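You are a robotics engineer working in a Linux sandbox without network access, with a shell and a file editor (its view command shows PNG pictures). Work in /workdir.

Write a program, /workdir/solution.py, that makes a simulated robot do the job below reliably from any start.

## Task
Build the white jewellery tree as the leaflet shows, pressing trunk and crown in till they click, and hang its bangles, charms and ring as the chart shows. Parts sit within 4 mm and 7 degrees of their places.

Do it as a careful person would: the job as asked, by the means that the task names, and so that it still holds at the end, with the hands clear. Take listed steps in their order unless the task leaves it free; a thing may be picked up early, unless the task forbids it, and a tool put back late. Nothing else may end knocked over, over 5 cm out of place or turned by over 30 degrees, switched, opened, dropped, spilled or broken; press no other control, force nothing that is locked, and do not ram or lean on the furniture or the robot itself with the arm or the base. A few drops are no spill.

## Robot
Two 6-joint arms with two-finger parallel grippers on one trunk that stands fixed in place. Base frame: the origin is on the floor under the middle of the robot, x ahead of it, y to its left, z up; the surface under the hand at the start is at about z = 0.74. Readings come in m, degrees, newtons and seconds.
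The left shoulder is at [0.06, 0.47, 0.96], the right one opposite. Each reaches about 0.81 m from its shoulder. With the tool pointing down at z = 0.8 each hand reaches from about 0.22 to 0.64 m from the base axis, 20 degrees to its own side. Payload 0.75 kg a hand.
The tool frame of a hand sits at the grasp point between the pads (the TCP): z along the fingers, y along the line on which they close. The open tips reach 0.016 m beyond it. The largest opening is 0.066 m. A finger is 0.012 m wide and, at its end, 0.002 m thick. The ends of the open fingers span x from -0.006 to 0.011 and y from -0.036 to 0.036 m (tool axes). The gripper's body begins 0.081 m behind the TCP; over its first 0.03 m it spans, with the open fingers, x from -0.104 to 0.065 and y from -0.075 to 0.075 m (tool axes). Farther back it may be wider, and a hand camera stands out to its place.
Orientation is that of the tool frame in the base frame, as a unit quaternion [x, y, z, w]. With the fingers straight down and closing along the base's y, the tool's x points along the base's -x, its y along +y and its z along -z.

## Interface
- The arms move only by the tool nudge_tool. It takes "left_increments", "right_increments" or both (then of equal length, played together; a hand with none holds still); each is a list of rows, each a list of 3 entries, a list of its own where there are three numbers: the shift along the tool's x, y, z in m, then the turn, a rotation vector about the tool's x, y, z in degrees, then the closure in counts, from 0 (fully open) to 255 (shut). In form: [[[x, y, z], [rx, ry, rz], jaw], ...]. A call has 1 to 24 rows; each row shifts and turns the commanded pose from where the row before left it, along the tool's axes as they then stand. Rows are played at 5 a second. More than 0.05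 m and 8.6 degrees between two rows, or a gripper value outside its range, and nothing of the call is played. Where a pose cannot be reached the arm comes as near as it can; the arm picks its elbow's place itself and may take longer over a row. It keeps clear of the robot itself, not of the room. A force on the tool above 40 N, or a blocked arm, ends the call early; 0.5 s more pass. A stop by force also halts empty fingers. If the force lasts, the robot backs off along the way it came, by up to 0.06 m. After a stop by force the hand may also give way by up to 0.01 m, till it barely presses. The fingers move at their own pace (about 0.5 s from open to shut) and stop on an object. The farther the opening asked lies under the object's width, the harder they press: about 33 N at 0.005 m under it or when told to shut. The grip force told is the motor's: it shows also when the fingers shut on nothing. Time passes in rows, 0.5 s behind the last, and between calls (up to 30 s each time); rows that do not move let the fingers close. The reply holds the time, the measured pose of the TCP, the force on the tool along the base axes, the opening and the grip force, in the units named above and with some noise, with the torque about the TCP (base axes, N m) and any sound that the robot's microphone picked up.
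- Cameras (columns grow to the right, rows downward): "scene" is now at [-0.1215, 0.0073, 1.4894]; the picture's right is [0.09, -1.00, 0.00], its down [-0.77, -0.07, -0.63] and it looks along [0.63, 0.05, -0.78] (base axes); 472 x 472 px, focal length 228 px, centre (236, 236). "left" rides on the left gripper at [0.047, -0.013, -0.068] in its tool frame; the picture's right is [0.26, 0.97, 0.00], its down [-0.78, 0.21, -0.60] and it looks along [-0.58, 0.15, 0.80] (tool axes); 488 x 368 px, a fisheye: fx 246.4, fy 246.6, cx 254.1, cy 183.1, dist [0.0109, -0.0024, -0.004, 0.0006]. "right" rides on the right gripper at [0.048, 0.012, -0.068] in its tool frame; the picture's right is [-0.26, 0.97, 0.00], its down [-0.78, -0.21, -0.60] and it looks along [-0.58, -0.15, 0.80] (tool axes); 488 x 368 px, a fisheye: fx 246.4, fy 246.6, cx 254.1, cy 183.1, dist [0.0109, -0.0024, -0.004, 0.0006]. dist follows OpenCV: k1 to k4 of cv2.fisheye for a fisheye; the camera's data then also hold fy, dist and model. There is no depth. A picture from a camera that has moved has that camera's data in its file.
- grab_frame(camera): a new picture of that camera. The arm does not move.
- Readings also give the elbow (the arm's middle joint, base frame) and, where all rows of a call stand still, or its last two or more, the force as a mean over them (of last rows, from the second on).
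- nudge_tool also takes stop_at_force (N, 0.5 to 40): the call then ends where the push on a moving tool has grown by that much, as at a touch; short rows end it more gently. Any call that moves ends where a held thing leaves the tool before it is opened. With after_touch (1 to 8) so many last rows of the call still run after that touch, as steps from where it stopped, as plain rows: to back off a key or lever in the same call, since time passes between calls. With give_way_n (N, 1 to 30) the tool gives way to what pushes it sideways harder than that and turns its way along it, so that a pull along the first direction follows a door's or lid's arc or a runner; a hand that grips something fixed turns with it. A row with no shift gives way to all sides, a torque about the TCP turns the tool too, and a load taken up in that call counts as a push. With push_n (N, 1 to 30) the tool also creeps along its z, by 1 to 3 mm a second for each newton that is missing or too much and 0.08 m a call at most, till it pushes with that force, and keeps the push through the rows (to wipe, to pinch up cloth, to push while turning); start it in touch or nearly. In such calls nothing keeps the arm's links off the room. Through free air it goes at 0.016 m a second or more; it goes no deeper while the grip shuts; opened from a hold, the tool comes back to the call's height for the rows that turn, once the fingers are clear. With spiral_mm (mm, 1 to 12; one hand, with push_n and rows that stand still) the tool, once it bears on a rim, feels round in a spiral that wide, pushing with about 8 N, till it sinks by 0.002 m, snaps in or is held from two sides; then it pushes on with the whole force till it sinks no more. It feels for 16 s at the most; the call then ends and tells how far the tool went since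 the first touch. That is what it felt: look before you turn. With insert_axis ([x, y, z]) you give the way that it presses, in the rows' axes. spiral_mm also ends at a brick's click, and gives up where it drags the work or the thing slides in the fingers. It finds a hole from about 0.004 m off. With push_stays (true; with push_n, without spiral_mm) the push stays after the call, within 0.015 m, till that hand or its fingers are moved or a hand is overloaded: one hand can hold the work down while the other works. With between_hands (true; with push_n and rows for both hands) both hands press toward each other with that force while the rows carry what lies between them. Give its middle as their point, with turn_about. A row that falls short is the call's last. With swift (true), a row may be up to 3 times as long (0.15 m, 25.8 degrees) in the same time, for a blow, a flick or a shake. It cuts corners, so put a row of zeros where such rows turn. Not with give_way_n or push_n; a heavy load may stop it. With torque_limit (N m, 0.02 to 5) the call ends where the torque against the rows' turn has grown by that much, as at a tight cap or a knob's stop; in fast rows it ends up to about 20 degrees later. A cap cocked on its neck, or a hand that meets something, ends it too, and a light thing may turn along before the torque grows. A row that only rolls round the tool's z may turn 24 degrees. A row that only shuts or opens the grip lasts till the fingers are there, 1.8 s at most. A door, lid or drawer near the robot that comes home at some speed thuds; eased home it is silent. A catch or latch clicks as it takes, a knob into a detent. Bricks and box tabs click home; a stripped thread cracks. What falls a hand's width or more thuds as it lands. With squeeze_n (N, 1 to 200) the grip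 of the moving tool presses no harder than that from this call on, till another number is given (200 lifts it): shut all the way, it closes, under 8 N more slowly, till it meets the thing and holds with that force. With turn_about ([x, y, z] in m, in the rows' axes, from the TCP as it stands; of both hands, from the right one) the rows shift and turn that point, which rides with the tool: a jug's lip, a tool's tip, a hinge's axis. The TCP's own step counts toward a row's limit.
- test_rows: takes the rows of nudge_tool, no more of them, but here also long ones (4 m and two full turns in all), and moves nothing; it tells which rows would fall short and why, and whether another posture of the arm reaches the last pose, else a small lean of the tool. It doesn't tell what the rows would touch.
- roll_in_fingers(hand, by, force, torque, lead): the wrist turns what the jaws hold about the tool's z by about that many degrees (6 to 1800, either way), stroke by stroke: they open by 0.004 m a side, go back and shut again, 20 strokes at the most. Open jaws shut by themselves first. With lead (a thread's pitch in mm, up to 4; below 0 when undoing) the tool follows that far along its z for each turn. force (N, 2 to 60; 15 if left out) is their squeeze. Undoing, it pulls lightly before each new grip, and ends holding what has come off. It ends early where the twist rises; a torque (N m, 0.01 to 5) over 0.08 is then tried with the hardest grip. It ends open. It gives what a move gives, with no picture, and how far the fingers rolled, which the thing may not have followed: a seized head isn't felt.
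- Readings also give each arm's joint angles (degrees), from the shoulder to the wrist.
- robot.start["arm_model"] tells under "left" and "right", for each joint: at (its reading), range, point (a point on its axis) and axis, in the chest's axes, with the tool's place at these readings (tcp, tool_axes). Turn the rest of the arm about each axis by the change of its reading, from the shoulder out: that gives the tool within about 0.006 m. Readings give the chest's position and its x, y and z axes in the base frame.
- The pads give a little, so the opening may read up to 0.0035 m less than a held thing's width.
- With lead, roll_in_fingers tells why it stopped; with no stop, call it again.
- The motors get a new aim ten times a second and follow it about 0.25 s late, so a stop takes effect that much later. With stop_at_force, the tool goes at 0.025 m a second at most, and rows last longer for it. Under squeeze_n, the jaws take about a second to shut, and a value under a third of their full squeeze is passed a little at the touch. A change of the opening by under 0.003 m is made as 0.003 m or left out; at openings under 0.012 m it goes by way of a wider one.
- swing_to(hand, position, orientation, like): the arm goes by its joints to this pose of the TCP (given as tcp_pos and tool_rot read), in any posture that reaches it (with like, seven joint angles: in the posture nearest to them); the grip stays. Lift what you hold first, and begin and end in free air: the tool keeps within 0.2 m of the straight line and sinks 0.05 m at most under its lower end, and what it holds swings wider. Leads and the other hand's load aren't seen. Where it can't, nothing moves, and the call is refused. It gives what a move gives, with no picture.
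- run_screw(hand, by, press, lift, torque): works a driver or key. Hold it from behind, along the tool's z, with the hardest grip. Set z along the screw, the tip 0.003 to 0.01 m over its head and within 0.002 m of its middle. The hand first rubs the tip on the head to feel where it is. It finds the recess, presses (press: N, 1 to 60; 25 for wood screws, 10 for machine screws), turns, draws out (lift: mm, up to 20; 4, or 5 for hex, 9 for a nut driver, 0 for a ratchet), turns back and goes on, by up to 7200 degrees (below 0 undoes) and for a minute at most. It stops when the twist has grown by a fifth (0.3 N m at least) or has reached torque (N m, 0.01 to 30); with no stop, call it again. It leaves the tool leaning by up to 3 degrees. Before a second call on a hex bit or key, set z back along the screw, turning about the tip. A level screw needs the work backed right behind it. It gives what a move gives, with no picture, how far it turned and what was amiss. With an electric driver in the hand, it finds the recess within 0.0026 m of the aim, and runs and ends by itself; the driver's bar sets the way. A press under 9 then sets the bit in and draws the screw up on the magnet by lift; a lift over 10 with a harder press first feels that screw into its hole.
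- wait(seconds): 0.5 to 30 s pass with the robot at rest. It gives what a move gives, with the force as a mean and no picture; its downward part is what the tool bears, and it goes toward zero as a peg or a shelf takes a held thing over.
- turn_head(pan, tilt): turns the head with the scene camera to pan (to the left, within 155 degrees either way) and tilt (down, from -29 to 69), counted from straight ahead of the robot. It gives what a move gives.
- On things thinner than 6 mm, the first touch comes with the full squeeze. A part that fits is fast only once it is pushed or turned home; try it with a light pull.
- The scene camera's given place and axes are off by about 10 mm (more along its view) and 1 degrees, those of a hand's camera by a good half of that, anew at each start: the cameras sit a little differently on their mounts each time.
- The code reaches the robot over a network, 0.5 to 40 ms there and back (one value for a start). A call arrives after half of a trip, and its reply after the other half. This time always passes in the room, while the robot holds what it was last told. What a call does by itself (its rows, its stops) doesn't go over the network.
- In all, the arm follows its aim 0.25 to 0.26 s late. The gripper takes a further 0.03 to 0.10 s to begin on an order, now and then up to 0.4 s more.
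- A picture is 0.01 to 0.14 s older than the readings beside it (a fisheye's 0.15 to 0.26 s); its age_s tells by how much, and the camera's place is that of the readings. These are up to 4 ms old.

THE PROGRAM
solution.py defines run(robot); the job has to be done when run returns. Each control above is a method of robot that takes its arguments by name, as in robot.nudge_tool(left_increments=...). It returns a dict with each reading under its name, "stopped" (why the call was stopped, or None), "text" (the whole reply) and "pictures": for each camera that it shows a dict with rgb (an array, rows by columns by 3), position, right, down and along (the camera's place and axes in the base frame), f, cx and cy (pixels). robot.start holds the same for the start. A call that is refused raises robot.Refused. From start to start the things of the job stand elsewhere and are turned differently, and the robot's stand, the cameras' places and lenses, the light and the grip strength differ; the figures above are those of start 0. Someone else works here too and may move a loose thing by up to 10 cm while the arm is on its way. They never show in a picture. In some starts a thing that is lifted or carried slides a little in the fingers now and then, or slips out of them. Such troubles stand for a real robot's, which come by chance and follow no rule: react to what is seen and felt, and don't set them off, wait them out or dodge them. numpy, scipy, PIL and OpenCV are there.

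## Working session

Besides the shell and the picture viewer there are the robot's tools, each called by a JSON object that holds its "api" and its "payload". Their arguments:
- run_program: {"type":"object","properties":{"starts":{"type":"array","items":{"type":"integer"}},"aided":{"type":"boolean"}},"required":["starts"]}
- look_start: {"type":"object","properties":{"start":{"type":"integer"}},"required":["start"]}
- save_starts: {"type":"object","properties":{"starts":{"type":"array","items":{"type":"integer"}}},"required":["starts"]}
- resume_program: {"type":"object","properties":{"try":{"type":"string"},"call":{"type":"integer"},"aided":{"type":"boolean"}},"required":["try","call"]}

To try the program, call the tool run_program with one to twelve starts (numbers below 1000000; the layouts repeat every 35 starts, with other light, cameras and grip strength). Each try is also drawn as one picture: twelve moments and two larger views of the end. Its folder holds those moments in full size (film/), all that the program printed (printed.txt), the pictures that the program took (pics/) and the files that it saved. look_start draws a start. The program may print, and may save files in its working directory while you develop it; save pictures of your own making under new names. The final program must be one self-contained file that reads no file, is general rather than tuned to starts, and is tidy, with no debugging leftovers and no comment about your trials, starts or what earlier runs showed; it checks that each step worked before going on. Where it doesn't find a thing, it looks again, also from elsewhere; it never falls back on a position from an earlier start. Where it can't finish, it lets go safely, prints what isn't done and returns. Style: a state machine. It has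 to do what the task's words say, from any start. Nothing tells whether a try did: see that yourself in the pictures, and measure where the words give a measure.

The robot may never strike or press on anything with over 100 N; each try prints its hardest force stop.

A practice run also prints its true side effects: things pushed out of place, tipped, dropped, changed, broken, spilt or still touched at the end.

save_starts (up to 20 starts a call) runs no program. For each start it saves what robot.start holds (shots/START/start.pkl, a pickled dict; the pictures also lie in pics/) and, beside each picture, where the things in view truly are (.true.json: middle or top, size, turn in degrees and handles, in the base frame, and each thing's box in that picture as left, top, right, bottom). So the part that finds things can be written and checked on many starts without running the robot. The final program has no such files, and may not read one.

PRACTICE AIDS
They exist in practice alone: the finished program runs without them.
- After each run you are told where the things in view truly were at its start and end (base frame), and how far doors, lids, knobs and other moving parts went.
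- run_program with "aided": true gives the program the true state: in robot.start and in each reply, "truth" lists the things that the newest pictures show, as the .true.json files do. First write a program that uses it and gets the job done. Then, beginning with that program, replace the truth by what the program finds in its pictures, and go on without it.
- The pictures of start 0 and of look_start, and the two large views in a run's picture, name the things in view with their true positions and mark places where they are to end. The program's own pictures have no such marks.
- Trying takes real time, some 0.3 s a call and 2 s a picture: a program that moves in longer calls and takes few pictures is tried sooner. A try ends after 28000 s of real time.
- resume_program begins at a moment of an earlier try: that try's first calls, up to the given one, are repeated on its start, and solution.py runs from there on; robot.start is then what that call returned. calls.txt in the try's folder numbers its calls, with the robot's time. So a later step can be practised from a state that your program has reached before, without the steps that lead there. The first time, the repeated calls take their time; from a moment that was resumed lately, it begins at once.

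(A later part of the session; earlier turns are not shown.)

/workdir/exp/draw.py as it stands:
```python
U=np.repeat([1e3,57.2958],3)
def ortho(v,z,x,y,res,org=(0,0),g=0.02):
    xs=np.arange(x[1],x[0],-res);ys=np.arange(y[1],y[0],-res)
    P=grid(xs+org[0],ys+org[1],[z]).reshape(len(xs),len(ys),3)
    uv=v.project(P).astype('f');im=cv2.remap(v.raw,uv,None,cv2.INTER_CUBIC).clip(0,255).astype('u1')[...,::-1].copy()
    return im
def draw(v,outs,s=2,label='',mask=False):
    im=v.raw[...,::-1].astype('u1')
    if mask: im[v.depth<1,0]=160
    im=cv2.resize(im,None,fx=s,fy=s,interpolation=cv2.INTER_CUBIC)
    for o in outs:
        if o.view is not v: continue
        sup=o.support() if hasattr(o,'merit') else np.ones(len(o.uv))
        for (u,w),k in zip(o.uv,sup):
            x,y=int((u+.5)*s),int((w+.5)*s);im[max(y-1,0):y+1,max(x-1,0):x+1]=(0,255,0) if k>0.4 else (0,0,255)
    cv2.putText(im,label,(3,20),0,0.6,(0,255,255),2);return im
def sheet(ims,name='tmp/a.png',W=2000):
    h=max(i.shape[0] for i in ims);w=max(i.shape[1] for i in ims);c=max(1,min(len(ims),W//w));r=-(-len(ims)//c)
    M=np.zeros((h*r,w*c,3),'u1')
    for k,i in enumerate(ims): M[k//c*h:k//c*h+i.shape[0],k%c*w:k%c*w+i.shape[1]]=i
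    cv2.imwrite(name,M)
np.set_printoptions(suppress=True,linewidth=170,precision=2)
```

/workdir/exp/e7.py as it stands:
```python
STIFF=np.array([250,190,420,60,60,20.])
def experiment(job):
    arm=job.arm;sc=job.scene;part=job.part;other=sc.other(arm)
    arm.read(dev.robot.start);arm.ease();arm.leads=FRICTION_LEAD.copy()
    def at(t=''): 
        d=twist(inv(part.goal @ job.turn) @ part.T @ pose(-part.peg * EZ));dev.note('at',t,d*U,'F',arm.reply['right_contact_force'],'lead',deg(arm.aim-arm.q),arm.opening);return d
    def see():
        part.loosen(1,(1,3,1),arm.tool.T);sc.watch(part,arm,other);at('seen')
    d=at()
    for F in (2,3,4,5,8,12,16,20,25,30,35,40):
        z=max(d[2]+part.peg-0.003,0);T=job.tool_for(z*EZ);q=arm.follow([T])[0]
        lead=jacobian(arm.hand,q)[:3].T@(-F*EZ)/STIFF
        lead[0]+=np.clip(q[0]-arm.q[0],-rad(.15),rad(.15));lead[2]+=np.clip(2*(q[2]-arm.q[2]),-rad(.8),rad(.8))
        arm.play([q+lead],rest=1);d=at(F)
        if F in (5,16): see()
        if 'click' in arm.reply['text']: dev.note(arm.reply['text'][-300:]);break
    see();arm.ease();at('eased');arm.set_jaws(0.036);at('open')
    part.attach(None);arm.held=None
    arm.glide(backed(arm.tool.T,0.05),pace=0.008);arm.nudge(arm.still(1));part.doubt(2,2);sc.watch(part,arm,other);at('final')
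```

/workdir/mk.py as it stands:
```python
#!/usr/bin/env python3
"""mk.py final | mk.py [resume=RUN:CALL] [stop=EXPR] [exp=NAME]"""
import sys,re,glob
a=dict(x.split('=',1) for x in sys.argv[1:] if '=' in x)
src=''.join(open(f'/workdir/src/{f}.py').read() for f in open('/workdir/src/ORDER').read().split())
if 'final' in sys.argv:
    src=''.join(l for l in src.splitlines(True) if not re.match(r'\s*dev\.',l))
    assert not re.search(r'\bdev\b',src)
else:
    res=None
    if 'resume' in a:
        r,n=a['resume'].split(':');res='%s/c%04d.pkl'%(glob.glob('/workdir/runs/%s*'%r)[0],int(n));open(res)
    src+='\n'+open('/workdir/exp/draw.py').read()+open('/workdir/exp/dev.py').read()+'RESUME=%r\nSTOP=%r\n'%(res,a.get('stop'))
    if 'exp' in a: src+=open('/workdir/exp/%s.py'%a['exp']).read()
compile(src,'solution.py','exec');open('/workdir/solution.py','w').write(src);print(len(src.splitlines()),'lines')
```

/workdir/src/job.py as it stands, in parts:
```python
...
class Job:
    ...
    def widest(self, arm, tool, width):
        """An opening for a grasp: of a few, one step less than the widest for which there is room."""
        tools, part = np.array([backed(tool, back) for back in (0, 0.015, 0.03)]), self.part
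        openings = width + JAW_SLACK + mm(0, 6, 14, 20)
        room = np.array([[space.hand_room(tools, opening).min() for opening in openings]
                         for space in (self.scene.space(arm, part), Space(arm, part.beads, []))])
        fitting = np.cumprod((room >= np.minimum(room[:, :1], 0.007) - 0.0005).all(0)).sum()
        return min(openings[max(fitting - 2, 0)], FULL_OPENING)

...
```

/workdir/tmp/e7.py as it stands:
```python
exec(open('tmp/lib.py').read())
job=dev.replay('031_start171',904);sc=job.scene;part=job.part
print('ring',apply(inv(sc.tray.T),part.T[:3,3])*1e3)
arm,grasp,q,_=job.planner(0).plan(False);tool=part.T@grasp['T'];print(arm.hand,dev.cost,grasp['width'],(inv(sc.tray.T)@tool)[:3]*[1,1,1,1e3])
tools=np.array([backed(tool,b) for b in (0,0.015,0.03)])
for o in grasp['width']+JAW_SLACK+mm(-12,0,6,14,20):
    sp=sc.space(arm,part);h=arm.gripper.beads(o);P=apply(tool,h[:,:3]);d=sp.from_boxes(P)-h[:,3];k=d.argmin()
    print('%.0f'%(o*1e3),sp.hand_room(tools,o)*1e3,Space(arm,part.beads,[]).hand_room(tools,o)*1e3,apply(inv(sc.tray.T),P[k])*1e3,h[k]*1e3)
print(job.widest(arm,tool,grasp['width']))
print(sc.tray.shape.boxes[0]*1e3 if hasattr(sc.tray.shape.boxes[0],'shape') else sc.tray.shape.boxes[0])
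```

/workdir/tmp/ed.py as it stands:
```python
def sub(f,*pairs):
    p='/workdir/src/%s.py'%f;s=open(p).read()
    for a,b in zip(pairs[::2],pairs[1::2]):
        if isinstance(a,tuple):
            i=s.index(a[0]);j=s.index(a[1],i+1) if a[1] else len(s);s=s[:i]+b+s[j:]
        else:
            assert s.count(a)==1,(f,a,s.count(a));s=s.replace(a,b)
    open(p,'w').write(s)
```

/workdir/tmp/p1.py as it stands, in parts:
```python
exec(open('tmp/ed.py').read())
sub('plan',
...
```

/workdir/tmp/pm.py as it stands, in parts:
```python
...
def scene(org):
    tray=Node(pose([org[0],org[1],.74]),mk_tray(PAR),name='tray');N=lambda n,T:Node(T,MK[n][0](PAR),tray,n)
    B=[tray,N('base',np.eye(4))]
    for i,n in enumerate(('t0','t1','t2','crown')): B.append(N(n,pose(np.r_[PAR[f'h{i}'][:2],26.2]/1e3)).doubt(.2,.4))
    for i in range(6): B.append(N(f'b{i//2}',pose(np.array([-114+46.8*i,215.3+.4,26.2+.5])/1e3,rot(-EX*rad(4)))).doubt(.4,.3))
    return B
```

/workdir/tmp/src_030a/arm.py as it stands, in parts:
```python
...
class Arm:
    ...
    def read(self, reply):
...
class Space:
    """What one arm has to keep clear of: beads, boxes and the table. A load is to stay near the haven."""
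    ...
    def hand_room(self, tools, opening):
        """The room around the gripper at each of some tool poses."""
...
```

```bash
cd /workdir && python3 - <<'EOF'
exec(open('tmp/ed.py').read())
sub('job','''        room = np.array([[space.hand_room(tools, opening).min() for opening in openings]
                         for space in (self.scene.space(arm, part), Space(arm, part.beads, []))])
''','''        spaces = self.scene.space(arm, part, alone=not arm.other.held), Space(arm, part.beads, [])
        room = np.array([[space.hand_room(tools, opening).min() for opening in openings] for space in spaces])
''')
EOF
export OMP_NUM_THREADS=1 OPENBLAS_NUM_THREADS=1; python3 tmp/e7.py | tail -2 | head -1
for s in 129 132 160; do echo == $s; n=$(grep SETBACK runs/031_start$s/out.txt | awk '{print $1}'); awk -v n=$n '$1>=n-105 && $1<=n+70' runs/031_start$s/out.txt | grep -E "=====| at |drawn|plan|grip|VERIFY|pass|SETB" | sed 's/ wall.*//' | cut -c1-110 | awk -v n=$n '$1>=n-75' | head -48; done
```

```text
0.037000000000000005
== 129
 175  331.3 at [ 0.98  0.47 14.4 ] tilt 1.2 2.7 0.0
 178  332.4 at [ 1.58  2.03 14.18] tilt 1.0 3.4 1.0
 185  337.2 at [ 0.52 -0.29 15.36] tilt 0.5 -3.4 1.0
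 188  338.3 at [ 0.76 -0.77 14.66] tilt 0.3 -4.4 1.0
 191  340.5 at [ 0.61 -0.42 14.79] tilt 0.5 4.5 1.0
 194  342.8 at [ 0.33 -0.28 14.71] tilt 0.4 7.4 0.0
 197  345.1 at [-0.16 -0.59 14.61] tilt 2.3 -2.5 0.0
 200  347.4 at [ 0.21  3.59 12.06] tilt 3.4 3.0 0.0
 207  352.1 at [ 0.43 -0.4  16.24] tilt 0.8 -4.5 2.0
 210  353.2 at [-0.33  0.39 14.  ] tilt 0.5 -5.5 2.0
 213  355.6 at [-0.11 -0.66 12.68] tilt 0.4 -3.5 2.0
 216  357.9 at [ 0.89  0.74 12.41] tilt 0.6 4.4 0.0
 219  360.1 at [ 1.12  0.37 12.41] tilt 0.6 5.7 0.0
 222  362.4 at [ 1.45 -0.11 12.37] tilt 1.5 5.2 0.0
 225  364.7 at [ 0.09 -1.72 12.95] tilt 2.0 -1.8 0.0
 228  367.0 at [-2.77  2.61 12.54] tilt 2.5 3.8 0.0
 235  371.8 at [-0.88  0.02 17.58] tilt 0.6 -5.6 0.0
 238  372.9 at [-0.68  0.05 16.03] tilt 0.6 -4.8 0.0
 241  374.0 at [-0.17 -0.38 13.95] tilt 1.1 -4.9 0.0
 244  376.3 at [-0.72 -1.57 12.67] tilt 0.8 -4.7 0.0
 247  378.6 at [ 0.1  -1.18 12.94] tilt 1.0 4.4 1.0
 250  380.9 at [ 0.48 -1.38 13.32] tilt 0.9 5.2 1.0
 250  380.9 SETBACK INSERT the medium trunk does not go in
 250  380.9 ===== RECOVER medium trunk
 252  383.3 drawn [-0.58 -0.59 -0.09] 0.6 [0.2, -0.5, -5.0]
 253  385.4 drawn [0.15 1.36 5.24] 0.6 [3.2, 4.9, -4.1]
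 255  387.7 ===== INSPECT medium trunk
 260  397.9 ===== BRING medium trunk
 262  405.5 ===== INSERT medium trunk
 264  405.5 at [ 0.36 -4.31 22.73] tilt 2.0 -1.6 0.0
 268  407.6 at [ 0.22  1.06 17.87] tilt 0.8 2.4 0.0
 271  408.7 at [ 0.26  1.51 15.6 ] tilt 0.3 2.6 0.0
 274  409.8 at [-0.29  0.43 13.09] tilt 0.3 4.7 0.0
 277  412.2 at [ 0.7  -1.02  7.82] tilt 0.4 2.8 0.0
 277  412.2 ===== PRESS medium trunk
 280  415.2 ===== RELEASE medium trunk
 285  421.5 ===== VERIFY medium trunk
 287  421.5 VERIFY medium trunk True True [ 0.4  -0.02 -0.15] [ 0.43  0.13 -0.15 -0.57  0.12 -0.29]
 287  421.5 ===== CHOOSE medium trunk
 287  421.5 ===== PICK short trunk
 287  421.5 plan right (1.7, 0) 0.0 home [ 0.  0. 40.]
 293  444.1 grip right 0.0172 0.019 30.8 [ 1.04  0.2  49.94]
 293  444.1 ===== DRAW short trunk
 294  445.1 drawn [-1.24 -0.56  1.71] 0.6 [2.1, 2.4, -5.5]
 295  446.0 drawn [-1.38 -0.75  3.74] 0.4 [-0.1, 0.9, -6.3]
 296  446.9 drawn [-0.79 -0.43  6.5 ] 0.2 [-0.8, 2.3, -6.3]
 297  447.8 drawn [-0.71 -0.4   8.67] 0.2 [1.9, 3.3, -6.9]
 298  448.8 drawn [-0.76 -0.22  9.76] 0.2 [-0.5, 2.3, -6.7]
== 132
 896 1459.4 at [-0.28  0.19 14.22] tilt 0.9 5.5 0.0
 899 1461.8 at [ 0.07 -0.2  13.92] tilt 2.3 8.8 0.0
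 902 1464.2 at [ 0.51 -0.1  13.78] tilt 0.8 7.6 0.0
 905 1466.7 at [ 0.42 -0.15 13.89] tilt 4.0 4.6 0.0
 912 1471.7 at [-1.16 -0.52 18.04] tilt 0.9 -6.3 0.0
 915 1473.0 at [-0.36  0.68 16.09] tilt 0.7 -4.2 0.0
 918 1474.4 at [ 0.35  2.13 15.5 ] tilt 0.9 -4.2 0.0
 923 1477.7 at [ 0.18  0.26 18.23] tilt 1.0 -2.8 0.0
 926 1479.0 at [ 0.18  0.41 16.26] tilt 1.1 -4.6 0.0
 929 1480.4 at [ 0.96  0.97 15.07] tilt 1.4 -3.3 0.0
 932 1481.6 at [ 0.12  0.27 14.11] tilt 1.7 -3.3 0.0
 935 1484.0 at [ 0.16 -0.31 13.74] tilt 2.0 -1.8 0.0
 938 1486.5 at [ 0.53  0.08 13.93] tilt 0.6 4.5 0.0
 941 1489.1 at [ 0.22 -0.35 13.99] tilt 3.7 6.1 0.0
 945 1491.2 at [-0.61  0.17 16.98] tilt 0.8 -6.5 0.0
 948 1492.5 at [ 0.72 -0.06 16.77] tilt 0.2 -6.5 0.0
 951 1495.0 at [-0.71  1.34 14.65] tilt 0.7 3.4 1.0
 954 1496.3 at [-0.66  1.21 14.77] tilt 0.9 7.9 1.0
 957 1498.6 at [ 0.59  1.49 14.91] tilt 2.9 9.7 1.0
 960 1501.2 at [ 1.49  0.35 14.  ] tilt 3.7 8.5 0.0
 967 1506.5 at [-0.58 -1.26 17.82] tilt 1.4 -5.3 1.0
 970 1507.8 at [-0.51  1.03 17.15] tilt 0.5 -4.9 1.0
 970 1507.8 SETBACK INSERT the spur does not go in
 970 1507.8 ===== RECOVER spur
 973 1511.7 ===== INSPECT spur
 978 1525.2 ===== BRING spur
 981 1538.1 ===== INSERT spur
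 983 1538.1 at [-0.54  0.03 23.02] tilt 1.2 0.3 0.0
 990 1543.1 at [-1.26 -0.1  17.9 ] tilt 0.8 0.8 0.0
 993 1544.3 at [ 0.29  0.68 16.08] tilt 1.2 -0.8 0.0
 996 1545.5 at [ 0.54  0.33 13.89] tilt 1.7 -0.5 0.0
 999 1547.9 at [ 0.21  0.17 11.42] tilt 1.7 0.0 0.0
1002 1549.2 at [-0.05 -0.11  8.86] tilt 1.9 4.0 0.0
1005 1550.4 at [ 0.25 -0.13  6.89] tilt 2.0 3.1 0.0
1008 1551.6 at [-0.33 -0.58  4.7 ] tilt 2.3 3.0 0.0
1011 1552.8 at [-0.07 -0.6   2.45] tilt 2.5 2.8 0.0
1014 1554.0 at [ 0.38 -0.71 -0.18] tilt 1.4 4.9 0.0
1014 1554.0 ===== RELEASE spur
1019 1560.9 ===== VERIFY spur
1021 1560.9 VERIFY spur True True [ 0.5  -0.58  0.19] [ 0.18 -0.65  0.19  0.27 -1.27 -0.  ]
1021 1560.9 ===== CHOOSE spur
1021 1560.9 ===== FIND green ring
1030 1581.6 ===== PICK green ring
1030 1581.6 plan right (5.7, 0) 0.0 home [ 0.  0. 40.]
== 160
 715 1089.5 grip right 0.0056 0.007 32.9 [ 0.12 34.45 25.83]
 719 1095.0 ===== INSPECT short right bough
 724 1104.4 ===== BRING short right bough
 729 1123.5 ===== INSERT short right bough
 731 1123.5 at [-1.15  0.99 24.71] tilt 1.7 -1.1 0.0
 734 1124.7 at [-0.71  0.46 19.21] tilt 1.9 -0.4 0.0
 737 1125.8 at [-0.38 -0.3  17.26] tilt 2.1 -0.8 0.0
 740 1126.9 at [ 0.32 -0.37 13.21] tilt 1.3 2.7 0.0
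 743 1129.3 at [-0.11  0.22  6.  ] tilt 1.9 1.7 0.0
 746 1130.4 at [ 0.42 -0.05  2.64] tilt 0.7 3.0 0.0
 749 1131.5 at [ 0.44 -0.3   2.05] tilt 0.3 5.0 1.0
 752 1133.9 at [ 0.62  0.46 -0.21] tilt 1.7 5.6 0.0
 752 1133.9 ===== RELEASE short right bough
 757 1141.0 ===== VERIFY short right bough
 759 1141.0 VERIFY short right bough True True [-0.23  0.56 -0.34] [-0.15 -0.16 -0.35 -1.78 -0.64 -0.87]
 759 1141.0 ===== CHOOSE short right bough
 759 1141.0 ===== PICK short left bough
 759 1141.0 plan left (5.3, 0) 0.0 home [ 0.  0. 40.]
 766 1159.6 grip left 0.0083 0.008 33.2 [-1.34 11.2  22.18]
 766 1159.6 ===== DRAW short left bough
 767 1160.5 drawn [-1.54  0.41 -0.24] 1.2 [4.9, -2.1, -9.5]
 768 1162.6 drawn [-1.58  0.33 -0.14] 1.2 [-0.6, 0.2, -8.3]
 769 1164.7 drawn [-1.49  0.    0.11] 1.0 [4.4, -3.5, -11.2]
 770 1166.9 drawn [-1.71  0.18  0.36] 0.9 [4.8, -2.2, -13.2]
 771 1169.0 drawn [-1.22  0.42  1.16] 0.7 [3.7, -3.3, -11.1]
 772 1171.1 drawn [-1.28  0.46  1.59] 0.7 [0.2, -0.5, -11.6]
 773 1173.2 drawn [-1.18  0.65  1.91] 0.7 [3.8, -2.2, -14.2]
 777 1178.9 SETBACK DRAW the short left bough does not come out
 777 1178.9 ===== RECOVER short left bough
 777 1178.9 ===== FIND short left bough
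 791 1207.2 ===== PICK short left bough
 791 1207.2 plan left (5.5, 0) 0.0 home [ 0.  0. 40.]
 799 1222.4 grip left 0.0069 0.0076 33.1 [-0.18 18.67 28.52]
 799 1222.4 ===== DRAW short left bough
 800 1223.3 drawn [-0.48  0.16  0.45] 0.4 [11.2, -4.7, -7.1]
 801 1225.5 drawn [-1.29 -0.59  1.57] 0.4 [10.4, -5.5, -11.0]
 802 1227.6 drawn [-0.9  -0.88  2.64] 0.1 [5.1, -4.4, -9.9]
 803 1229.7 drawn [-1.4  -1.27  3.51] 0.2 [3.8, -5.0, -11.7]
 804 1231.8 drawn [ 1.12  1.31 12.25] 0.7 [5.9, -2.5, -3.6]
 805 1232.8 drawn [ 2.3  -0.68 19.88] 1.0 [4.8, -0.6, -5.4]
 807 1235.0 ===== INSPECT short left bough
 814 1254.7 ===== BRING short left bough
 818 1269.7 ===== INSERT short left bough
 820 1269.7 at [ 3.65  0.54 23.45] tilt 3.4 1.3 0.0
 825 1272.8 at [ 0.82 -0.56 17.19] tilt 0.6 -5.4 0.0
 828 1273.9 at [ 0.05 -1.   17.17] tilt 0.5 -4.1 1.0
 831 1275.1 at [ 0.3  -0.85 17.17] tilt 0.4 -4.7 2.0
 834 1276.3 at [ 0.28 -0.9  15.07] tilt 0.1 -3.4 0.0
```

```bash
cd /workdir && ./mk.py "stop=sum(p.times_given_up for p in job.scene.parts)>4 or dev.clock>4500"; df -h /workdir | tail -1
```

```text
3127 lines
/dev/vda        252G   20G   62G  24% /
```

{"api": "run_program", "payload": {"starts": [140,141,107,108,110,114,116,117,119,120,124,127]}}

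```text
start 140: the program ran to its end; ended at 2227 s after 1484 calls; force stops 0; side effects: none; picture: runs/032_start140/film.png
truly, at the start (base frame, m): long bough middle [0.291, 0.331, 0.789], turned 90.0 degrees; purple resin bangle middle [0.525, -0.165, 0.783], turned 0.0 degrees; long bough middle [0.338, 0.331, 0.789], turned 90.0 degrees; teal resin bangle middle [0.525, -0.217, 0.783], turned 0.0 degrees; medium bough middle [0.385, 0.322, 0.789], turned 90.0 degrees; red resin bangle middle [0.525, -0.269, 0.783], turned 0.0 degrees; medium bough middle [0.432, 0.322, 0.789], turned 90.0 degrees; yellow resin bangle middle [0.433, -0.165, 0.783], turned 0.0 degrees; short bough middle [0.478, 0.313, 0.79], turned 90.0 degrees; blue resin bangle middle [0.433, -0.217, 0.783], turned 0.0 degrees; short bough middle [0.525, 0.313, 0.79], turned 90.0 degrees; orange resin bangle middle [0.433, -0.269, 0.783], turned 0.0 degrees; heart hoop charm middle [0.343, -0.25, 0.781], turned 0.0 degrees; square hoop charm middle [0.343, -0.295, 0.781], turned 0.0 degrees; ring spur middle [0.356, -0.014, 0.781], turned 59.0 degrees; green resin ring middle [0.453, -0.118, 0.756], turned 67.0 degrees
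truly, at the end (base frame, m): long bough middle [0.503, -0.047, 0.869], turned -66.0 degrees; purple resin bangle middle [0.509, -0.059, 0.844], turned 26.0 degrees; long bough middle [0.421, 0.144, 0.869], turned 114.0 degrees; teal resin bangle middle [0.414, 0.157, 0.844], turned 45.0 degrees; medium bough middle [0.414, -0.033, 0.945], turned -119.0 degrees; red resin bangle middle [0.412, -0.039, 0.919], turned -28.0 degrees; medium bough middle [0.509, 0.131, 0.945], turned 61.0 degrees; yellow resin bangle middle [0.51, 0.135, 0.92], turned -30.0 degrees; short bough middle [0.488, -0.032, 1.005], turned -72.0 degrees; blue resin bangle middle [0.488, -0.032, 0.98], turned 19.0 degrees; short bough middle [0.436, 0.13, 1.005], turned 108.0 degrees; orange resin bangle middle [0.436, 0.129, 0.98], turned 23.0 degrees; heart hoop charm middle [0.434, 0.009, 1.035], turned 144.0 degrees; square hoop charm middle [0.49, 0.087, 1.035], turned -37.0 degrees; ring spur middle [0.407, 0.049, 0.788], turned 90.0 degrees; green resin ring middle [0.407, 0.047, 0.785], turned 177.0 degrees
insert: the left arm is held up
draw: the short left bough does not come out
hand_over: a move of the left arm was refused: it found no way there; nothing moved
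The tree is built and hung.

start 141: the program ran to its end; ended at 2478 s after 1578 calls; force stops 0; side effects: none; picture: runs/032_start141/film.png
truly, at the start (base frame, m): long bough middle [0.341, 0.281, 0.789], turned 90.0 degrees; purple resin bangle middle [0.575, -0.215, 0.783], turned 0.0 degrees; long bough middle [0.388, 0.281, 0.789], turned 90.0 degrees; teal resin bangle middle [0.575, -0.267, 0.783], turned 0.0 degrees; medium bough middle [0.435, 0.272, 0.789], turned 90.0 degrees; red resin bangle middle [0.575, -0.319, 0.783], turned 0.0 degrees; medium bough middle [0.482, 0.272, 0.789], turned 90.0 degrees; yellow resin bangle middle [0.483, -0.215, 0.783], turned 0.0 degrees; short bough middle [0.528, 0.263, 0.79], turned 90.0 degrees; blue resin bangle middle [0.483, -0.267, 0.783], turned 0.0 degrees; short bough middle [0.575, 0.263, 0.79], turned 90.0 degrees; orange resin bangle middle [0.483, -0.319, 0.783], turned 0.0 degrees; heart hoop charm middle [0.393, -0.3, 0.781], turned 0.0 degrees; square hoop charm middle [0.393, -0.345, 0.781], turned 0.0 degrees; ring spur middle [0.68, 0.061, 0.77], turned -52.0 degrees; green resin ring middle [0.298, -0.303, 0.756], turned -179.0 degrees
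truly, at the end (base frame, m): long bough middle [0.556, -0.095, 0.869], turned -64.0 degrees; purple resin bangle middle [0.564, -0.108, 0.843], turned 27.0 degrees; long bough middle [0.468, 0.092, 0.869], turned 116.0 degrees; teal resin bangle middle [0.461, 0.105, 0.843], turned 25.0 degrees; medium bough middle [0.472, -0.087, 0.945], turned -114.0 degrees; red resin bangle middle [0.471, -0.093, 0.919], turned -24.0 degrees; medium bough middle [0.552, 0.084, 0.945], turned 66.0 degrees; yellow resin bangle middle [0.553, 0.09, 0.919], turned 50.0 degrees; short bough middle [0.546, -0.079, 1.005], turned -66.0 degrees; blue resin bangle middle [0.545, -0.076, 0.98], turned 25.0 degrees; short bough middle [0.478, 0.076, 1.005], turned 114.0 degrees; orange resin bangle middle [0.478, 0.076, 0.98], turned 25.0 degrees; heart hoop charm middle [0.487, -0.045, 1.035], turned -29.0 degrees; square hoop charm middle [0.535, 0.04, 1.035], turned -29.0 degrees; ring spur middle [0.457, -0.003, 0.788], turned 92.0 degrees; green resin ring middle [0.457, -0.005, 0.785], turned -78.0 degrees
pick: the left arm is held up
pick: the left arm is held up
The tree is built and hung.

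start 107: the program ran to its end; ended at 2434 s after 1185 calls; force stops 0; side effects: none; picture: runs/032_start107/film.png
truly, at the start (base frame, m): long bough middle [0.391, 0.281, 0.789], turned 90.0 degrees; purple resin bangle middle [0.625, -0.215, 0.783], turned 0.0 degrees; long bough middle [0.438, 0.281, 0.789], turned 90.0 degrees; teal resin bangle middle [0.625, -0.267, 0.783], turned 0.0 degrees; medium bough middle [0.485, 0.272, 0.789], turned 90.0 degrees; red resin bangle middle [0.625, -0.319, 0.783], turned 0.0 degrees; medium bough middle [0.532, 0.272, 0.789], turned 90.0 degrees; yellow resin bangle middle [0.533, -0.215, 0.783], turned 0.0 degrees; short bough middle [0.578, 0.263, 0.79], turned 90.0 degrees; blue resin bangle middle [0.533, -0.267, 0.783], turned 0.0 degrees; short bough middle [0.625, 0.263, 0.79], turned 90.0 degrees; orange resin bangle middle [0.533, -0.319, 0.783], turned 0.0 degrees; heart hoop charm middle [0.443, -0.3, 0.781], turned 0.0 degrees; square hoop charm middle [0.443, -0.345, 0.781], turned 0.0 degrees; ring spur middle [0.649, -0.073, 0.781], turned 179.0 degrees; green resin ring middle [0.51, -0.13, 0.756], turned -7.0 degrees
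truly, at the end (base frame, m): long bough middle [0.39, 0.281, 0.789], turned 90.0 degrees; purple resin bangle middle [0.625, -0.215, 0.784], turned 0.0 degrees; long bough middle [0.438, 0.281, 0.789], turned 90.0 degrees; teal resin bangle middle [0.625, -0.267, 0.784], turned 0.0 degrees; medium bough middle [0.485, 0.272, 0.789], turned 90.0 degrees; red resin bangle middle [0.625, -0.319, 0.784], turned 0.0 degrees; medium bough middle [0.532, 0.272, 0.789], turned 90.0 degrees; yellow resin bangle middle [0.533, -0.215, 0.784], turned 0.0 degrees; short bough middle [0.577, 0.263, 0.79], turned 90.0 degrees; blue resin bangle middle [0.533, -0.267, 0.784], turned 0.0 degrees; short bough middle [0.624, 0.263, 0.79], turned 90.0 degrees; orange resin bangle middle [0.533, -0.319, 0.784], turned 0.0 degrees; heart hoop charm middle [0.442, -0.3, 0.781], turned 0.0 degrees; square hoop charm middle [0.443, -0.345, 0.781], turned 0.0 degrees; ring spur middle [0.504, -0.005, 0.788], turned -180.0 degrees; green resin ring middle [0.504, -0.005, 0.785], turned 1.0 degrees
press: the left arm has fallen short
recover: the long trunk does not come out
draw: the long trunk does not come out
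draw: the long trunk does not come out
draw: the long trunk does not come out
draw: the long trunk does not come out
draw: the long trunk does not come out
draw: the long trunk does not come out
draw: the long trunk does not come out
draw: the long trunk does not come out
draw: the long trunk does not come out
draw: the long trunk does not come out
draw: the long trunk does not come out
draw: the long trunk does not come out
draw: the long trunk does not come out
draw: the long trunk does not come out
draw: the long trunk does not come out
draw: the long trunk does not come out
draw: the long trunk does not come out
draw: the long trunk does not come out
draw: the long trunk does not come out
draw: the long trunk does not come out
draw: the long trunk does not come out
draw: the long trunk does not come out
draw: the long trunk does not come out
draw: the long trunk does not come out
draw: the long trunk does not come out
draw: the long trunk does not come out
draw: the long trunk does not come out
draw: the long trunk does not come out
draw: the long trunk does not come out
draw: the long trunk does not come out
Not in place: long trunk, medium trunk, short trunk, crown, long right bough, long left bough, medium right bough, medium left bough, short right bough, short left bough, teal bangle, purple bangle, yellow bangle, red bangle, orange bangle, blue bangle, square charm, heart charm

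start 108: the program ran to its end; ended at 2228 s after 1438 calls; force stops 0; side effects: none; picture: runs/032_start108/film.png
truly, at the start (base frame, m): long bough middle [0.391, 0.331, 0.789], turned 90.0 degrees; purple resin bangle middle [0.625, -0.165, 0.783], turned 0.0 degrees; long bough middle [0.438, 0.331, 0.789], turned 90.0 degrees; teal resin bangle middle [0.625, -0.217, 0.783], turned 0.0 degrees; medium bough middle [0.485, 0.322, 0.789], turned 90.0 degrees; red resin bangle middle [0.625, -0.269, 0.783], turned 0.0 degrees; medium bough middle [0.532, 0.322, 0.789], turned 90.0 degrees; yellow resin bangle middle [0.533, -0.165, 0.783], turned 0.0 degrees; short bough middle [0.578, 0.313, 0.79], turned 90.0 degrees; blue resin bangle middle [0.533, -0.217, 0.783], turned 0.0 degrees; short bough middle [0.625, 0.313, 0.79], turned 90.0 degrees; orange resin bangle middle [0.533, -0.269, 0.783], turned 0.0 degrees; ring spur middle [0.706, 0.109, 0.77], turned 10.0 degrees; green resin ring middle [0.375, -0.346, 0.745], turned -45.0 degrees; long trunk piece middle [0.424, 0.202, 0.762], turned 62.0 degrees; medium trunk piece middle [0.342, 0.079, 0.762], turned -112.0 degrees
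truly, at the end (base frame, m): long bough middle [0.601, -0.047, 0.869], turned -67.0 degrees; purple resin bangle middle [0.607, -0.059, 0.844], turned 23.0 degrees; long bough middle [0.523, 0.145, 0.869], turned 113.0 degrees; teal resin bangle middle [0.517, 0.157, 0.844], turned 37.0 degrees; medium bough middle [0.516, -0.033, 0.945], turned -119.0 degrees; red resin bangle middle [0.514, -0.038, 0.92], turned -25.0 degrees; medium bough middle [0.609, 0.132, 0.945], turned 61.0 degrees; yellow resin bangle middle [0.61, 0.137, 0.92], turned -21.0 degrees; short bough middle [0.591, -0.031, 1.005], turned -70.0 degrees; blue resin bangle middle [0.59, -0.029, 0.981], turned 21.0 degrees; short bough middle [0.533, 0.129, 1.005], turned 110.0 degrees; orange resin bangle middle [0.533, 0.129, 0.98], turned 17.0 degrees; heart hoop charm middle [0.535, 0.009, 1.035], turned -34.0 degrees; square hoop charm middle [0.588, 0.088, 1.035], turned 143.0 degrees; long trunk piece middle [0.562, 0.049, 0.81], turned 89.0 degrees; medium trunk piece middle [0.562, 0.049, 0.893], turned 87.0 degrees
The tree is built and hung.

start 110: the program ran to its end; ended at 2332 s after 1462 calls; force stops 0; side effects: none; picture: runs/032_start110/film.png
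truly, at the start (base frame, m): long bough middle [0.391, 0.331, 0.789], turned 90.0 degrees; purple resin bangle middle [0.625, -0.165, 0.783], turned 0.0 degrees; long bough middle [0.438, 0.331, 0.789], turned 90.0 degrees; teal resin bangle middle [0.625, -0.217, 0.783], turned 0.0 degrees; medium bough middle [0.485, 0.322, 0.789], turned 90.0 degrees; red resin bangle middle [0.625, -0.269, 0.783], turned 0.0 degrees; medium bough middle [0.532, 0.322, 0.789], turned 90.0 degrees; yellow resin bangle middle [0.533, -0.165, 0.783], turned 0.0 degrees; short bough middle [0.578, 0.313, 0.79], turned 90.0 degrees; blue resin bangle middle [0.533, -0.217, 0.783], turned 0.0 degrees; short bough middle [0.625, 0.313, 0.79], turned 90.0 degrees; orange resin bangle middle [0.533, -0.269, 0.783], turned 0.0 degrees; heart hoop charm middle [0.443, -0.25, 0.781], turned 0.0 degrees; square hoop charm middle [0.443, -0.295, 0.781], turned 0.0 degrees; ring spur middle [0.633, 0.145, 0.781], turned 105.0 degrees; green resin ring middle [0.609, -0.129, 0.756], turned 132.0 degrees
truly, at the end (base frame, m): long bough middle [0.602, -0.045, 0.869], turned -65.0 degrees; purple resin bangle middle [0.609, -0.057, 0.844], turned 24.0 degrees; long bough middle [0.517, 0.144, 0.869], turned 115.0 degrees; teal resin bangle middle [0.511, 0.157, 0.843], turned 151.0 degrees; medium bough middle [0.519, -0.036, 0.945], turned -115.0 degrees; red resin bangle middle [0.518, -0.041, 0.919], turned -21.0 degrees; medium bough middle [0.6, 0.135, 0.945], turned 65.0 degrees; yellow resin bangle middle [0.601, 0.139, 0.92], turned -17.0 degrees; short bough middle [0.593, -0.028, 1.005], turned -67.0 degrees; blue resin bangle middle [0.593, -0.029, 0.98], turned 24.0 degrees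; short bough middle [0.526, 0.128, 1.005], turned 113.0 degrees; orange resin bangle middle [0.526, 0.127, 0.98], turned 30.0 degrees; heart hoop charm middle [0.535, 0.007, 1.035], turned -29.0 degrees; square hoop charm middle [0.584, 0.092, 1.035], turned 150.0 degrees; ring spur middle [0.505, 0.05, 0.788], turned -176.0 degrees; green resin ring middle [0.506, 0.051, 0.785], turned -172.0 degrees
bring: a move of the left arm was refused: it found no way there; nothing moved
The tree is built and hung.

start 114: the program ran to its end; ended at 2444 s after 1602 calls; force stops 0; side effects: none; picture: runs/032_start114/film.png
truly, at the start (base frame, m): long bough middle [0.341, 0.281, 0.789], turned 90.0 degrees; purple resin bangle middle [0.575, -0.215, 0.783], turned 0.0 degrees; long bough middle [0.388, 0.281, 0.789], turned 90.0 degrees; teal resin bangle middle [0.575, -0.267, 0.783], turned 0.0 degrees; medium bough middle [0.435, 0.272, 0.789], turned 90.0 degrees; red resin bangle middle [0.575, -0.319, 0.783], turned 0.0 degrees; medium bough middle [0.482, 0.272, 0.789], turned 90.0 degrees; yellow resin bangle middle [0.483, -0.215, 0.783], turned 0.0 degrees; short bough middle [0.528, 0.263, 0.79], turned 90.0 degrees; blue resin bangle middle [0.483, -0.267, 0.783], turned 0.0 degrees; short bough middle [0.575, 0.263, 0.79], turned 90.0 degrees; orange resin bangle middle [0.483, -0.319, 0.783], turned 0.0 degrees; heart hoop charm middle [0.393, -0.3, 0.781], turned 0.0 degrees; square hoop charm middle [0.393, -0.345, 0.781], turned 0.0 degrees; green resin ring middle [0.335, -0.457, 0.745], turned -153.0 degrees; long trunk piece middle [0.277, 0.148, 0.752], turned 179.0 degrees
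truly, at the end (base frame, m): long bough middle [0.557, -0.091, 0.869], turned -65.0 degrees; purple resin bangle middle [0.565, -0.104, 0.843], turned 26.0 degrees; long bough middle [0.472, 0.098, 0.869], turned 115.0 degrees; teal resin bangle middle [0.465, 0.11, 0.843], turned 25.0 degrees; medium bough middle [0.472, -0.082, 0.945], turned -116.0 degrees; red resin bangle middle [0.471, -0.087, 0.92], turned -25.0 degrees; medium bough middle [0.557, 0.088, 0.945], turned 64.0 degrees; yellow resin bangle middle [0.558, 0.092, 0.92], turned -9.0 degrees; short bough middle [0.549, -0.075, 1.005], turned -66.0 degrees; blue resin bangle middle [0.548, -0.073, 0.98], turned 24.0 degrees; short bough middle [0.48, 0.081, 1.005], turned 114.0 degrees; orange resin bangle middle [0.48, 0.08, 0.98], turned 23.0 degrees; heart hoop charm middle [0.49, -0.04, 1.035], turned -30.0 degrees; square hoop charm middle [0.539, 0.045, 1.035], turned -30.0 degrees; ring spur middle [0.459, 0.002, 0.788], turned -179.0 degrees; green resin ring middle [0.46, 0.003, 0.785], turned 163.0 degrees
insert: the long right bough has turned too far in the fingers
The tree is built and hung.

start 116: the program ran to its end; ended at 2138 s after 1357 calls; force stops 0; side effects: none; picture: runs/032_start116/film.png
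truly, at the start (base frame, m): long bough middle [0.391, 0.281, 0.789], turned 90.0 degrees; purple resin bangle middle [0.625, -0.215, 0.783], turned 0.0 degrees; long bough middle [0.438, 0.281, 0.789], turned 90.0 degrees; teal resin bangle middle [0.625, -0.267, 0.783], turned 0.0 degrees; medium bough middle [0.485, 0.272, 0.789], turned 90.0 degrees; red resin bangle middle [0.625, -0.319, 0.783], turned 0.0 degrees; medium bough middle [0.532, 0.272, 0.789], turned 90.0 degrees; yellow resin bangle middle [0.533, -0.215, 0.783], turned 0.0 degrees; short bough middle [0.578, 0.263, 0.79], turned 90.0 degrees; blue resin bangle middle [0.533, -0.267, 0.783], turned 0.0 degrees; short bough middle [0.625, 0.263, 0.79], turned 90.0 degrees; orange resin bangle middle [0.533, -0.319, 0.783], turned 0.0 degrees; square hoop charm middle [0.443, -0.345, 0.781], turned 0.0 degrees; ring spur middle [0.445, 0.099, 0.781], turned -64.0 degrees; long trunk piece middle [0.39, 0.13, 0.804], turned -90.0 degrees; medium trunk piece middle [0.39, 0.02, 0.797], turned -90.0 degrees
truly, at the end (base frame, m): long bough middle [0.599, -0.096, 0.869], turned -67.0 degrees; purple resin bangle middle [0.605, -0.108, 0.844], turned 22.0 degrees; long bough middle [0.521, 0.096, 0.869], turned 113.0 degrees; teal resin bangle middle [0.516, 0.108, 0.843], turned 26.0 degrees; medium bough middle [0.516, -0.084, 0.945], turned -117.0 degrees; red resin bangle middle [0.514, -0.089, 0.92], turned -27.0 degrees; medium bough middle [0.605, 0.083, 0.945], turned 63.0 degrees; yellow resin bangle middle [0.607, 0.089, 0.919], turned 161.0 degrees; short bough middle [0.59, -0.08, 1.005], turned -69.0 degrees; blue resin bangle middle [0.591, -0.08, 0.98], turned 21.0 degrees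; short bough middle [0.53, 0.08, 1.005], turned 111.0 degrees; orange resin bangle middle [0.53, 0.079, 0.98], turned 20.0 degrees; heart hoop charm middle [0.534, -0.04, 1.035], turned -33.0 degrees; square hoop charm middle [0.587, 0.041, 1.035], turned 148.0 degrees; ring spur middle [0.505, 0.0, 0.788], turned 0.0 degrees; green resin ring middle [0.505, 0.0, 0.785], turned 95.0 degrees
The tree is built and hung.

start 117: the program ran to its end; ended at 2625 s after 1529 calls; force stops 0; side effects: none; picture: runs/032_start117/film.png
truly, at the start (base frame, m): long bough middle [0.291, 0.181, 0.789], turned 90.0 degrees; purple resin bangle middle [0.525, -0.315, 0.783], turned 0.0 degrees; long bough middle [0.338, 0.181, 0.789], turned 90.0 degrees; teal resin bangle middle [0.525, -0.367, 0.783], turned 0.0 degrees; medium bough middle [0.385, 0.172, 0.789], turned 90.0 degrees; red resin bangle middle [0.525, -0.419, 0.783], turned 0.0 degrees; medium bough middle [0.432, 0.172, 0.789], turned 90.0 degrees; yellow resin bangle middle [0.433, -0.315, 0.783], turned 0.0 degrees; short bough middle [0.478, 0.163, 0.79], turned 90.0 degrees; blue resin bangle middle [0.433, -0.367, 0.783], turned 0.0 degrees; short bough middle [0.525, 0.163, 0.79], turned 90.0 degrees; orange resin bangle middle [0.433, -0.419, 0.783], turned 0.0 degrees; heart hoop charm middle [0.343, -0.4, 0.781], turned 0.0 degrees; square hoop charm middle [0.343, -0.445, 0.781], turned 0.0 degrees; ring spur middle [0.54, -0.001, 0.781], turned 171.0 degrees; green resin ring middle [0.538, -0.514, 0.745], turned 104.0 degrees
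truly, at the end (base frame, m): long bough middle [0.5, -0.197, 0.869], turned -66.0 degrees; purple resin bangle middle [0.506, -0.21, 0.843], turned 25.0 degrees; long bough middle [0.417, -0.007, 0.869], turned 114.0 degrees; teal resin bangle middle [0.41, 0.005, 0.844], turned 21.0 degrees; medium bough middle [0.416, -0.187, 0.945], turned -116.0 degrees; red resin bangle middle [0.414, -0.194, 0.919], turned -26.0 degrees; medium bough middle [0.501, -0.017, 0.945], turned 64.0 degrees; yellow resin bangle middle [0.502, -0.013, 0.92], turned -11.0 degrees; short bough middle [0.491, -0.181, 1.005], turned -67.0 degrees; blue resin bangle middle [0.491, -0.18, 0.98], turned 24.0 degrees; short bough middle [0.426, -0.024, 1.005], turned 113.0 degrees; orange resin bangle middle [0.427, -0.026, 0.98], turned 22.0 degrees; heart hoop charm middle [0.434, -0.145, 1.035], turned -29.0 degrees; square hoop charm middle [0.482, -0.061, 1.035], turned -30.0 degrees; ring spur middle [0.403, -0.102, 0.788], turned 0.0 degrees; green resin ring middle [0.404, -0.101, 0.785], turned 14.0 degrees
press: the medium trunk is not seen in the hand
inspect: the medium trunk is not seen in the hand
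set_down: the medium trunk had to be put down
The tree is built and hung.

start 119: the program ran to its end; ended at 2343 s after 1390 calls; force stops 0; side effects: none; picture: runs/032_start119/film.png
truly, at the start (base frame, m): long bough middle [0.341, 0.281, 0.789], turned 90.0 degrees; purple resin bangle middle [0.575, -0.215, 0.783], turned 0.0 degrees; long bough middle [0.388, 0.281, 0.789], turned 90.0 degrees; teal resin bangle middle [0.575, -0.267, 0.783], turned 0.0 degrees; medium bough middle [0.435, 0.272, 0.789], turned 90.0 degrees; red resin bangle middle [0.575, -0.319, 0.783], turned 0.0 degrees; medium bough middle [0.482, 0.272, 0.789], turned 90.0 degrees; yellow resin bangle middle [0.483, -0.215, 0.783], turned 0.0 degrees; short bough middle [0.528, 0.263, 0.79], turned 90.0 degrees; blue resin bangle middle [0.483, -0.267, 0.783], turned 0.0 degrees; short bough middle [0.575, 0.263, 0.79], turned 90.0 degrees; orange resin bangle middle [0.483, -0.319, 0.783], turned 0.0 degrees; heart hoop charm middle [0.393, -0.3, 0.781], turned 0.0 degrees; square hoop charm middle [0.393, -0.345, 0.781], turned 0.0 degrees; ring spur middle [0.61, 0.05, 0.781], turned 138.0 degrees; green resin ring middle [0.513, -0.165, 0.756], turned -174.0 degrees
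truly, at the end (base frame, m): long bough middle [0.552, -0.095, 0.869], turned -66.0 degrees; purple resin bangle middle [0.559, -0.107, 0.844], turned 23.0 degrees; long bough middle [0.469, 0.095, 0.869], turned 114.0 degrees; teal resin bangle middle [0.463, 0.107, 0.844], turned 23.0 degrees; medium bough middle [0.468, -0.084, 0.945], turned -116.0 degrees; red resin bangle middle [0.466, -0.089, 0.919], turned -24.0 degrees; medium bough middle [0.554, 0.085, 0.945], turned 64.0 degrees; yellow resin bangle middle [0.555, 0.089, 0.92], turned 159.0 degrees; short bough middle [0.543, -0.078, 1.005], turned -67.0 degrees; blue resin bangle middle [0.542, -0.077, 0.98], turned 24.0 degrees; short bough middle [0.478, 0.079, 1.005], turned 113.0 degrees; orange resin bangle middle [0.479, 0.076, 0.98], turned 23.0 degrees; heart hoop charm middle [0.485, -0.042, 1.035], turned -31.0 degrees; square hoop charm middle [0.535, 0.042, 1.035], turned -31.0 degrees; ring spur middle [0.456, 0.0, 0.788], turned 179.0 degrees; green resin ring middle [0.454, 0.0, 0.785], turned -67.0 degrees
The tree is built and hung.

start 120: the program ran to its end; ended at 2173 s after 1408 calls; force stops 0; side effects: none; picture: runs/032_start120/film.png
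truly, at the start (base frame, m): long bough middle [0.441, 0.231, 0.789], turned 90.0 degrees; purple resin bangle middle [0.675, -0.265, 0.783], turned 0.0 degrees; long bough middle [0.488, 0.231, 0.789], turned 90.0 degrees; teal resin bangle middle [0.675, -0.317, 0.783], turned 0.0 degrees; medium bough middle [0.535, 0.222, 0.789], turned 90.0 degrees; red resin bangle middle [0.675, -0.369, 0.783], turned 0.0 degrees; medium bough middle [0.582, 0.222, 0.789], turned 90.0 degrees; yellow resin bangle middle [0.583, -0.265, 0.783], turned 0.0 degrees; short bough middle [0.628, 0.213, 0.79], turned 90.0 degrees; blue resin bangle middle [0.583, -0.317, 0.783], turned 0.0 degrees; short bough middle [0.675, 0.213, 0.79], turned 90.0 degrees; orange resin bangle middle [0.583, -0.369, 0.783], turned 0.0 degrees; ring spur middle [0.365, 0.095, 0.77], turned -85.0 degrees; green resin ring middle [0.366, -0.332, 0.745], turned 8.0 degrees; long trunk piece middle [0.462, 0.111, 0.762], turned 77.0 degrees; medium trunk piece middle [0.394, -0.036, 0.763], turned 107.0 degrees
truly, at the end (base frame, m): long bough middle [0.662, -0.143, 0.869], turned -64.0 degrees; purple resin bangle middle [0.67, -0.155, 0.843], turned 26.0 degrees; long bough middle [0.572, 0.044, 0.869], turned 116.0 degrees; teal resin bangle middle [0.565, 0.057, 0.844], turned 25.0 degrees; medium bough middle [0.578, -0.136, 0.945], turned -114.0 degrees; red resin bangle middle [0.577, -0.14, 0.92], turned -23.0 degrees; medium bough middle [0.656, 0.037, 0.945], turned 66.0 degrees; yellow resin bangle middle [0.656, 0.041, 0.92], turned 160.0 degrees; short bough middle [0.652, -0.127, 1.005], turned -66.0 degrees; blue resin bangle middle [0.651, -0.125, 0.98], turned 28.0 degrees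; short bough middle [0.582, 0.028, 1.005], turned 114.0 degrees; orange resin bangle middle [0.583, 0.027, 0.98], turned 25.0 degrees; heart hoop charm middle [0.593, -0.093, 1.035], turned -29.0 degrees; square hoop charm middle [0.64, -0.006, 1.035], turned 153.0 degrees; ring spur middle [0.562, -0.052, 0.788], turned -177.0 degrees; green resin ring middle [0.562, -0.054, 0.785], turned 26.0 degrees
The tree is built and hung.

start 124: the program ran to its end; ended at 2289 s after 1476 calls; force stops 0; side effects: none; picture: runs/032_start124/film.png
truly, at the start (base frame, m): long bough middle [0.391, 0.231, 0.789], turned 90.0 degrees; purple resin bangle middle [0.625, -0.265, 0.783], turned 0.0 degrees; long bough middle [0.438, 0.231, 0.789], turned 90.0 degrees; teal resin bangle middle [0.625, -0.317, 0.783], turned 0.0 degrees; medium bough middle [0.485, 0.222, 0.789], turned 90.0 degrees; red resin bangle middle [0.625, -0.369, 0.783], turned 0.0 degrees; medium bough middle [0.532, 0.222, 0.789], turned 90.0 degrees; yellow resin bangle middle [0.533, -0.265, 0.783], turned 0.0 degrees; short bough middle [0.578, 0.213, 0.79], turned 90.0 degrees; blue resin bangle middle [0.533, -0.317, 0.783], turned 0.0 degrees; short bough middle [0.625, 0.213, 0.79], turned 90.0 degrees; orange resin bangle middle [0.533, -0.369, 0.783], turned 0.0 degrees; heart hoop charm middle [0.443, -0.35, 0.781], turned 0.0 degrees; square hoop charm middle [0.443, -0.395, 0.781], turned 0.0 degrees; ring spur middle [0.674, 0.221, 0.77], turned -156.0 degrees; green resin ring middle [0.313, -0.356, 0.745], turned 35.0 degrees
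truly, at the end (base frame, m): long bough middle [0.602, -0.146, 0.869], turned -67.0 degrees; purple resin bangle middle [0.608, -0.159, 0.843], turned 22.0 degrees; long bough middle [0.521, 0.045, 0.869], turned 113.0 degrees; teal resin bangle middle [0.515, 0.057, 0.843], turned 24.0 degrees; medium bough middle [0.518, -0.135, 0.945], turned -117.0 degrees; red resin bangle middle [0.517, -0.141, 0.919], turned -27.0 degrees; medium bough middle [0.606, 0.033, 0.945], turned 63.0 degrees; yellow resin bangle middle [0.606, 0.038, 0.92], turned -10.0 degrees; short bough middle [0.592, -0.13, 1.005], turned -69.0 degrees; blue resin bangle middle [0.591, -0.128, 0.98], turned 21.0 degrees; short bough middle [0.531, 0.029, 1.005], turned 111.0 degrees; orange resin bangle middle [0.532, 0.026, 0.98], turned 21.0 degrees; heart hoop charm middle [0.536, -0.091, 1.035], turned -32.0 degrees; square hoop charm middle [0.588, -0.009, 1.035], turned 146.0 degrees; ring spur middle [0.506, -0.05, 0.788], turned 179.0 degrees; green resin ring middle [0.507, -0.051, 0.785], turned 162.0 degrees
insert: the long right bough does not go in
The tree is built and hung.

start 127: the program ran to its end; ended at 2386 s after 1555 calls; force stops 0; side effects: none; picture: runs/032_start127/film.png
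truly, at the start (base frame, m): long bough middle [0.391, 0.331, 0.789], turned 90.0 degrees; purple resin bangle middle [0.625, -0.165, 0.783], turned 0.0 degrees; long bough middle [0.438, 0.331, 0.789], turned 90.0 degrees; teal resin bangle middle [0.625, -0.217, 0.783], turned 0.0 degrees; medium bough middle [0.485, 0.322, 0.789], turned 90.0 degrees; red resin bangle middle [0.625, -0.269, 0.783], turned 0.0 degrees; medium bough middle [0.532, 0.322, 0.789], turned 90.0 degrees; yellow resin bangle middle [0.533, -0.165, 0.783], turned 0.0 degrees; short bough middle [0.578, 0.313, 0.79], turned 90.0 degrees; blue resin bangle middle [0.533, -0.217, 0.783], turned 0.0 degrees; short bough middle [0.625, 0.313, 0.79], turned 90.0 degrees; orange resin bangle middle [0.533, -0.269, 0.783], turned 0.0 degrees; heart hoop charm middle [0.443, -0.25, 0.781], turned 0.0 degrees; square hoop charm middle [0.443, -0.295, 0.781], turned 0.0 degrees; ring spur middle [0.692, -0.081, 0.77], turned -1.0 degrees; green resin ring middle [0.347, -0.27, 0.756], turned 180.0 degrees
truly, at the end (base frame, m): long bough middle [0.602, -0.046, 0.869], turned -66.0 degrees; purple resin bangle middle [0.608, -0.058, 0.844], turned 24.0 degrees; long bough middle [0.52, 0.145, 0.869], turned 114.0 degrees; teal resin bangle middle [0.512, 0.157, 0.843], turned -148.0 degrees; medium bough middle [0.518, -0.035, 0.945], turned -116.0 degrees; red resin bangle middle [0.517, -0.04, 0.919], turned -23.0 degrees; medium bough middle [0.604, 0.133, 0.945], turned 64.0 degrees; yellow resin bangle middle [0.605, 0.139, 0.919], turned 158.0 degrees; short bough middle [0.592, -0.03, 1.005], turned -68.0 degrees; blue resin bangle middle [0.592, -0.029, 0.98], turned 22.0 degrees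; short bough middle [0.529, 0.128, 1.005], turned 112.0 degrees; orange resin bangle middle [0.529, 0.127, 0.98], turned 19.0 degrees; heart hoop charm middle [0.535, 0.008, 1.035], turned -30.0 degrees; square hoop charm middle [0.587, 0.093, 1.035], turned 148.0 degrees; ring spur middle [0.506, 0.05, 0.788], turned 180.0 degrees; green resin ring middle [0.507, 0.051, 0.785], turned -94.0 degrees
pick: the spur is not where it was
bring: the right arm has fallen short
insert: the long left bough does not go in
insert: the long left bough does not go in
The tree is built and hung.
```

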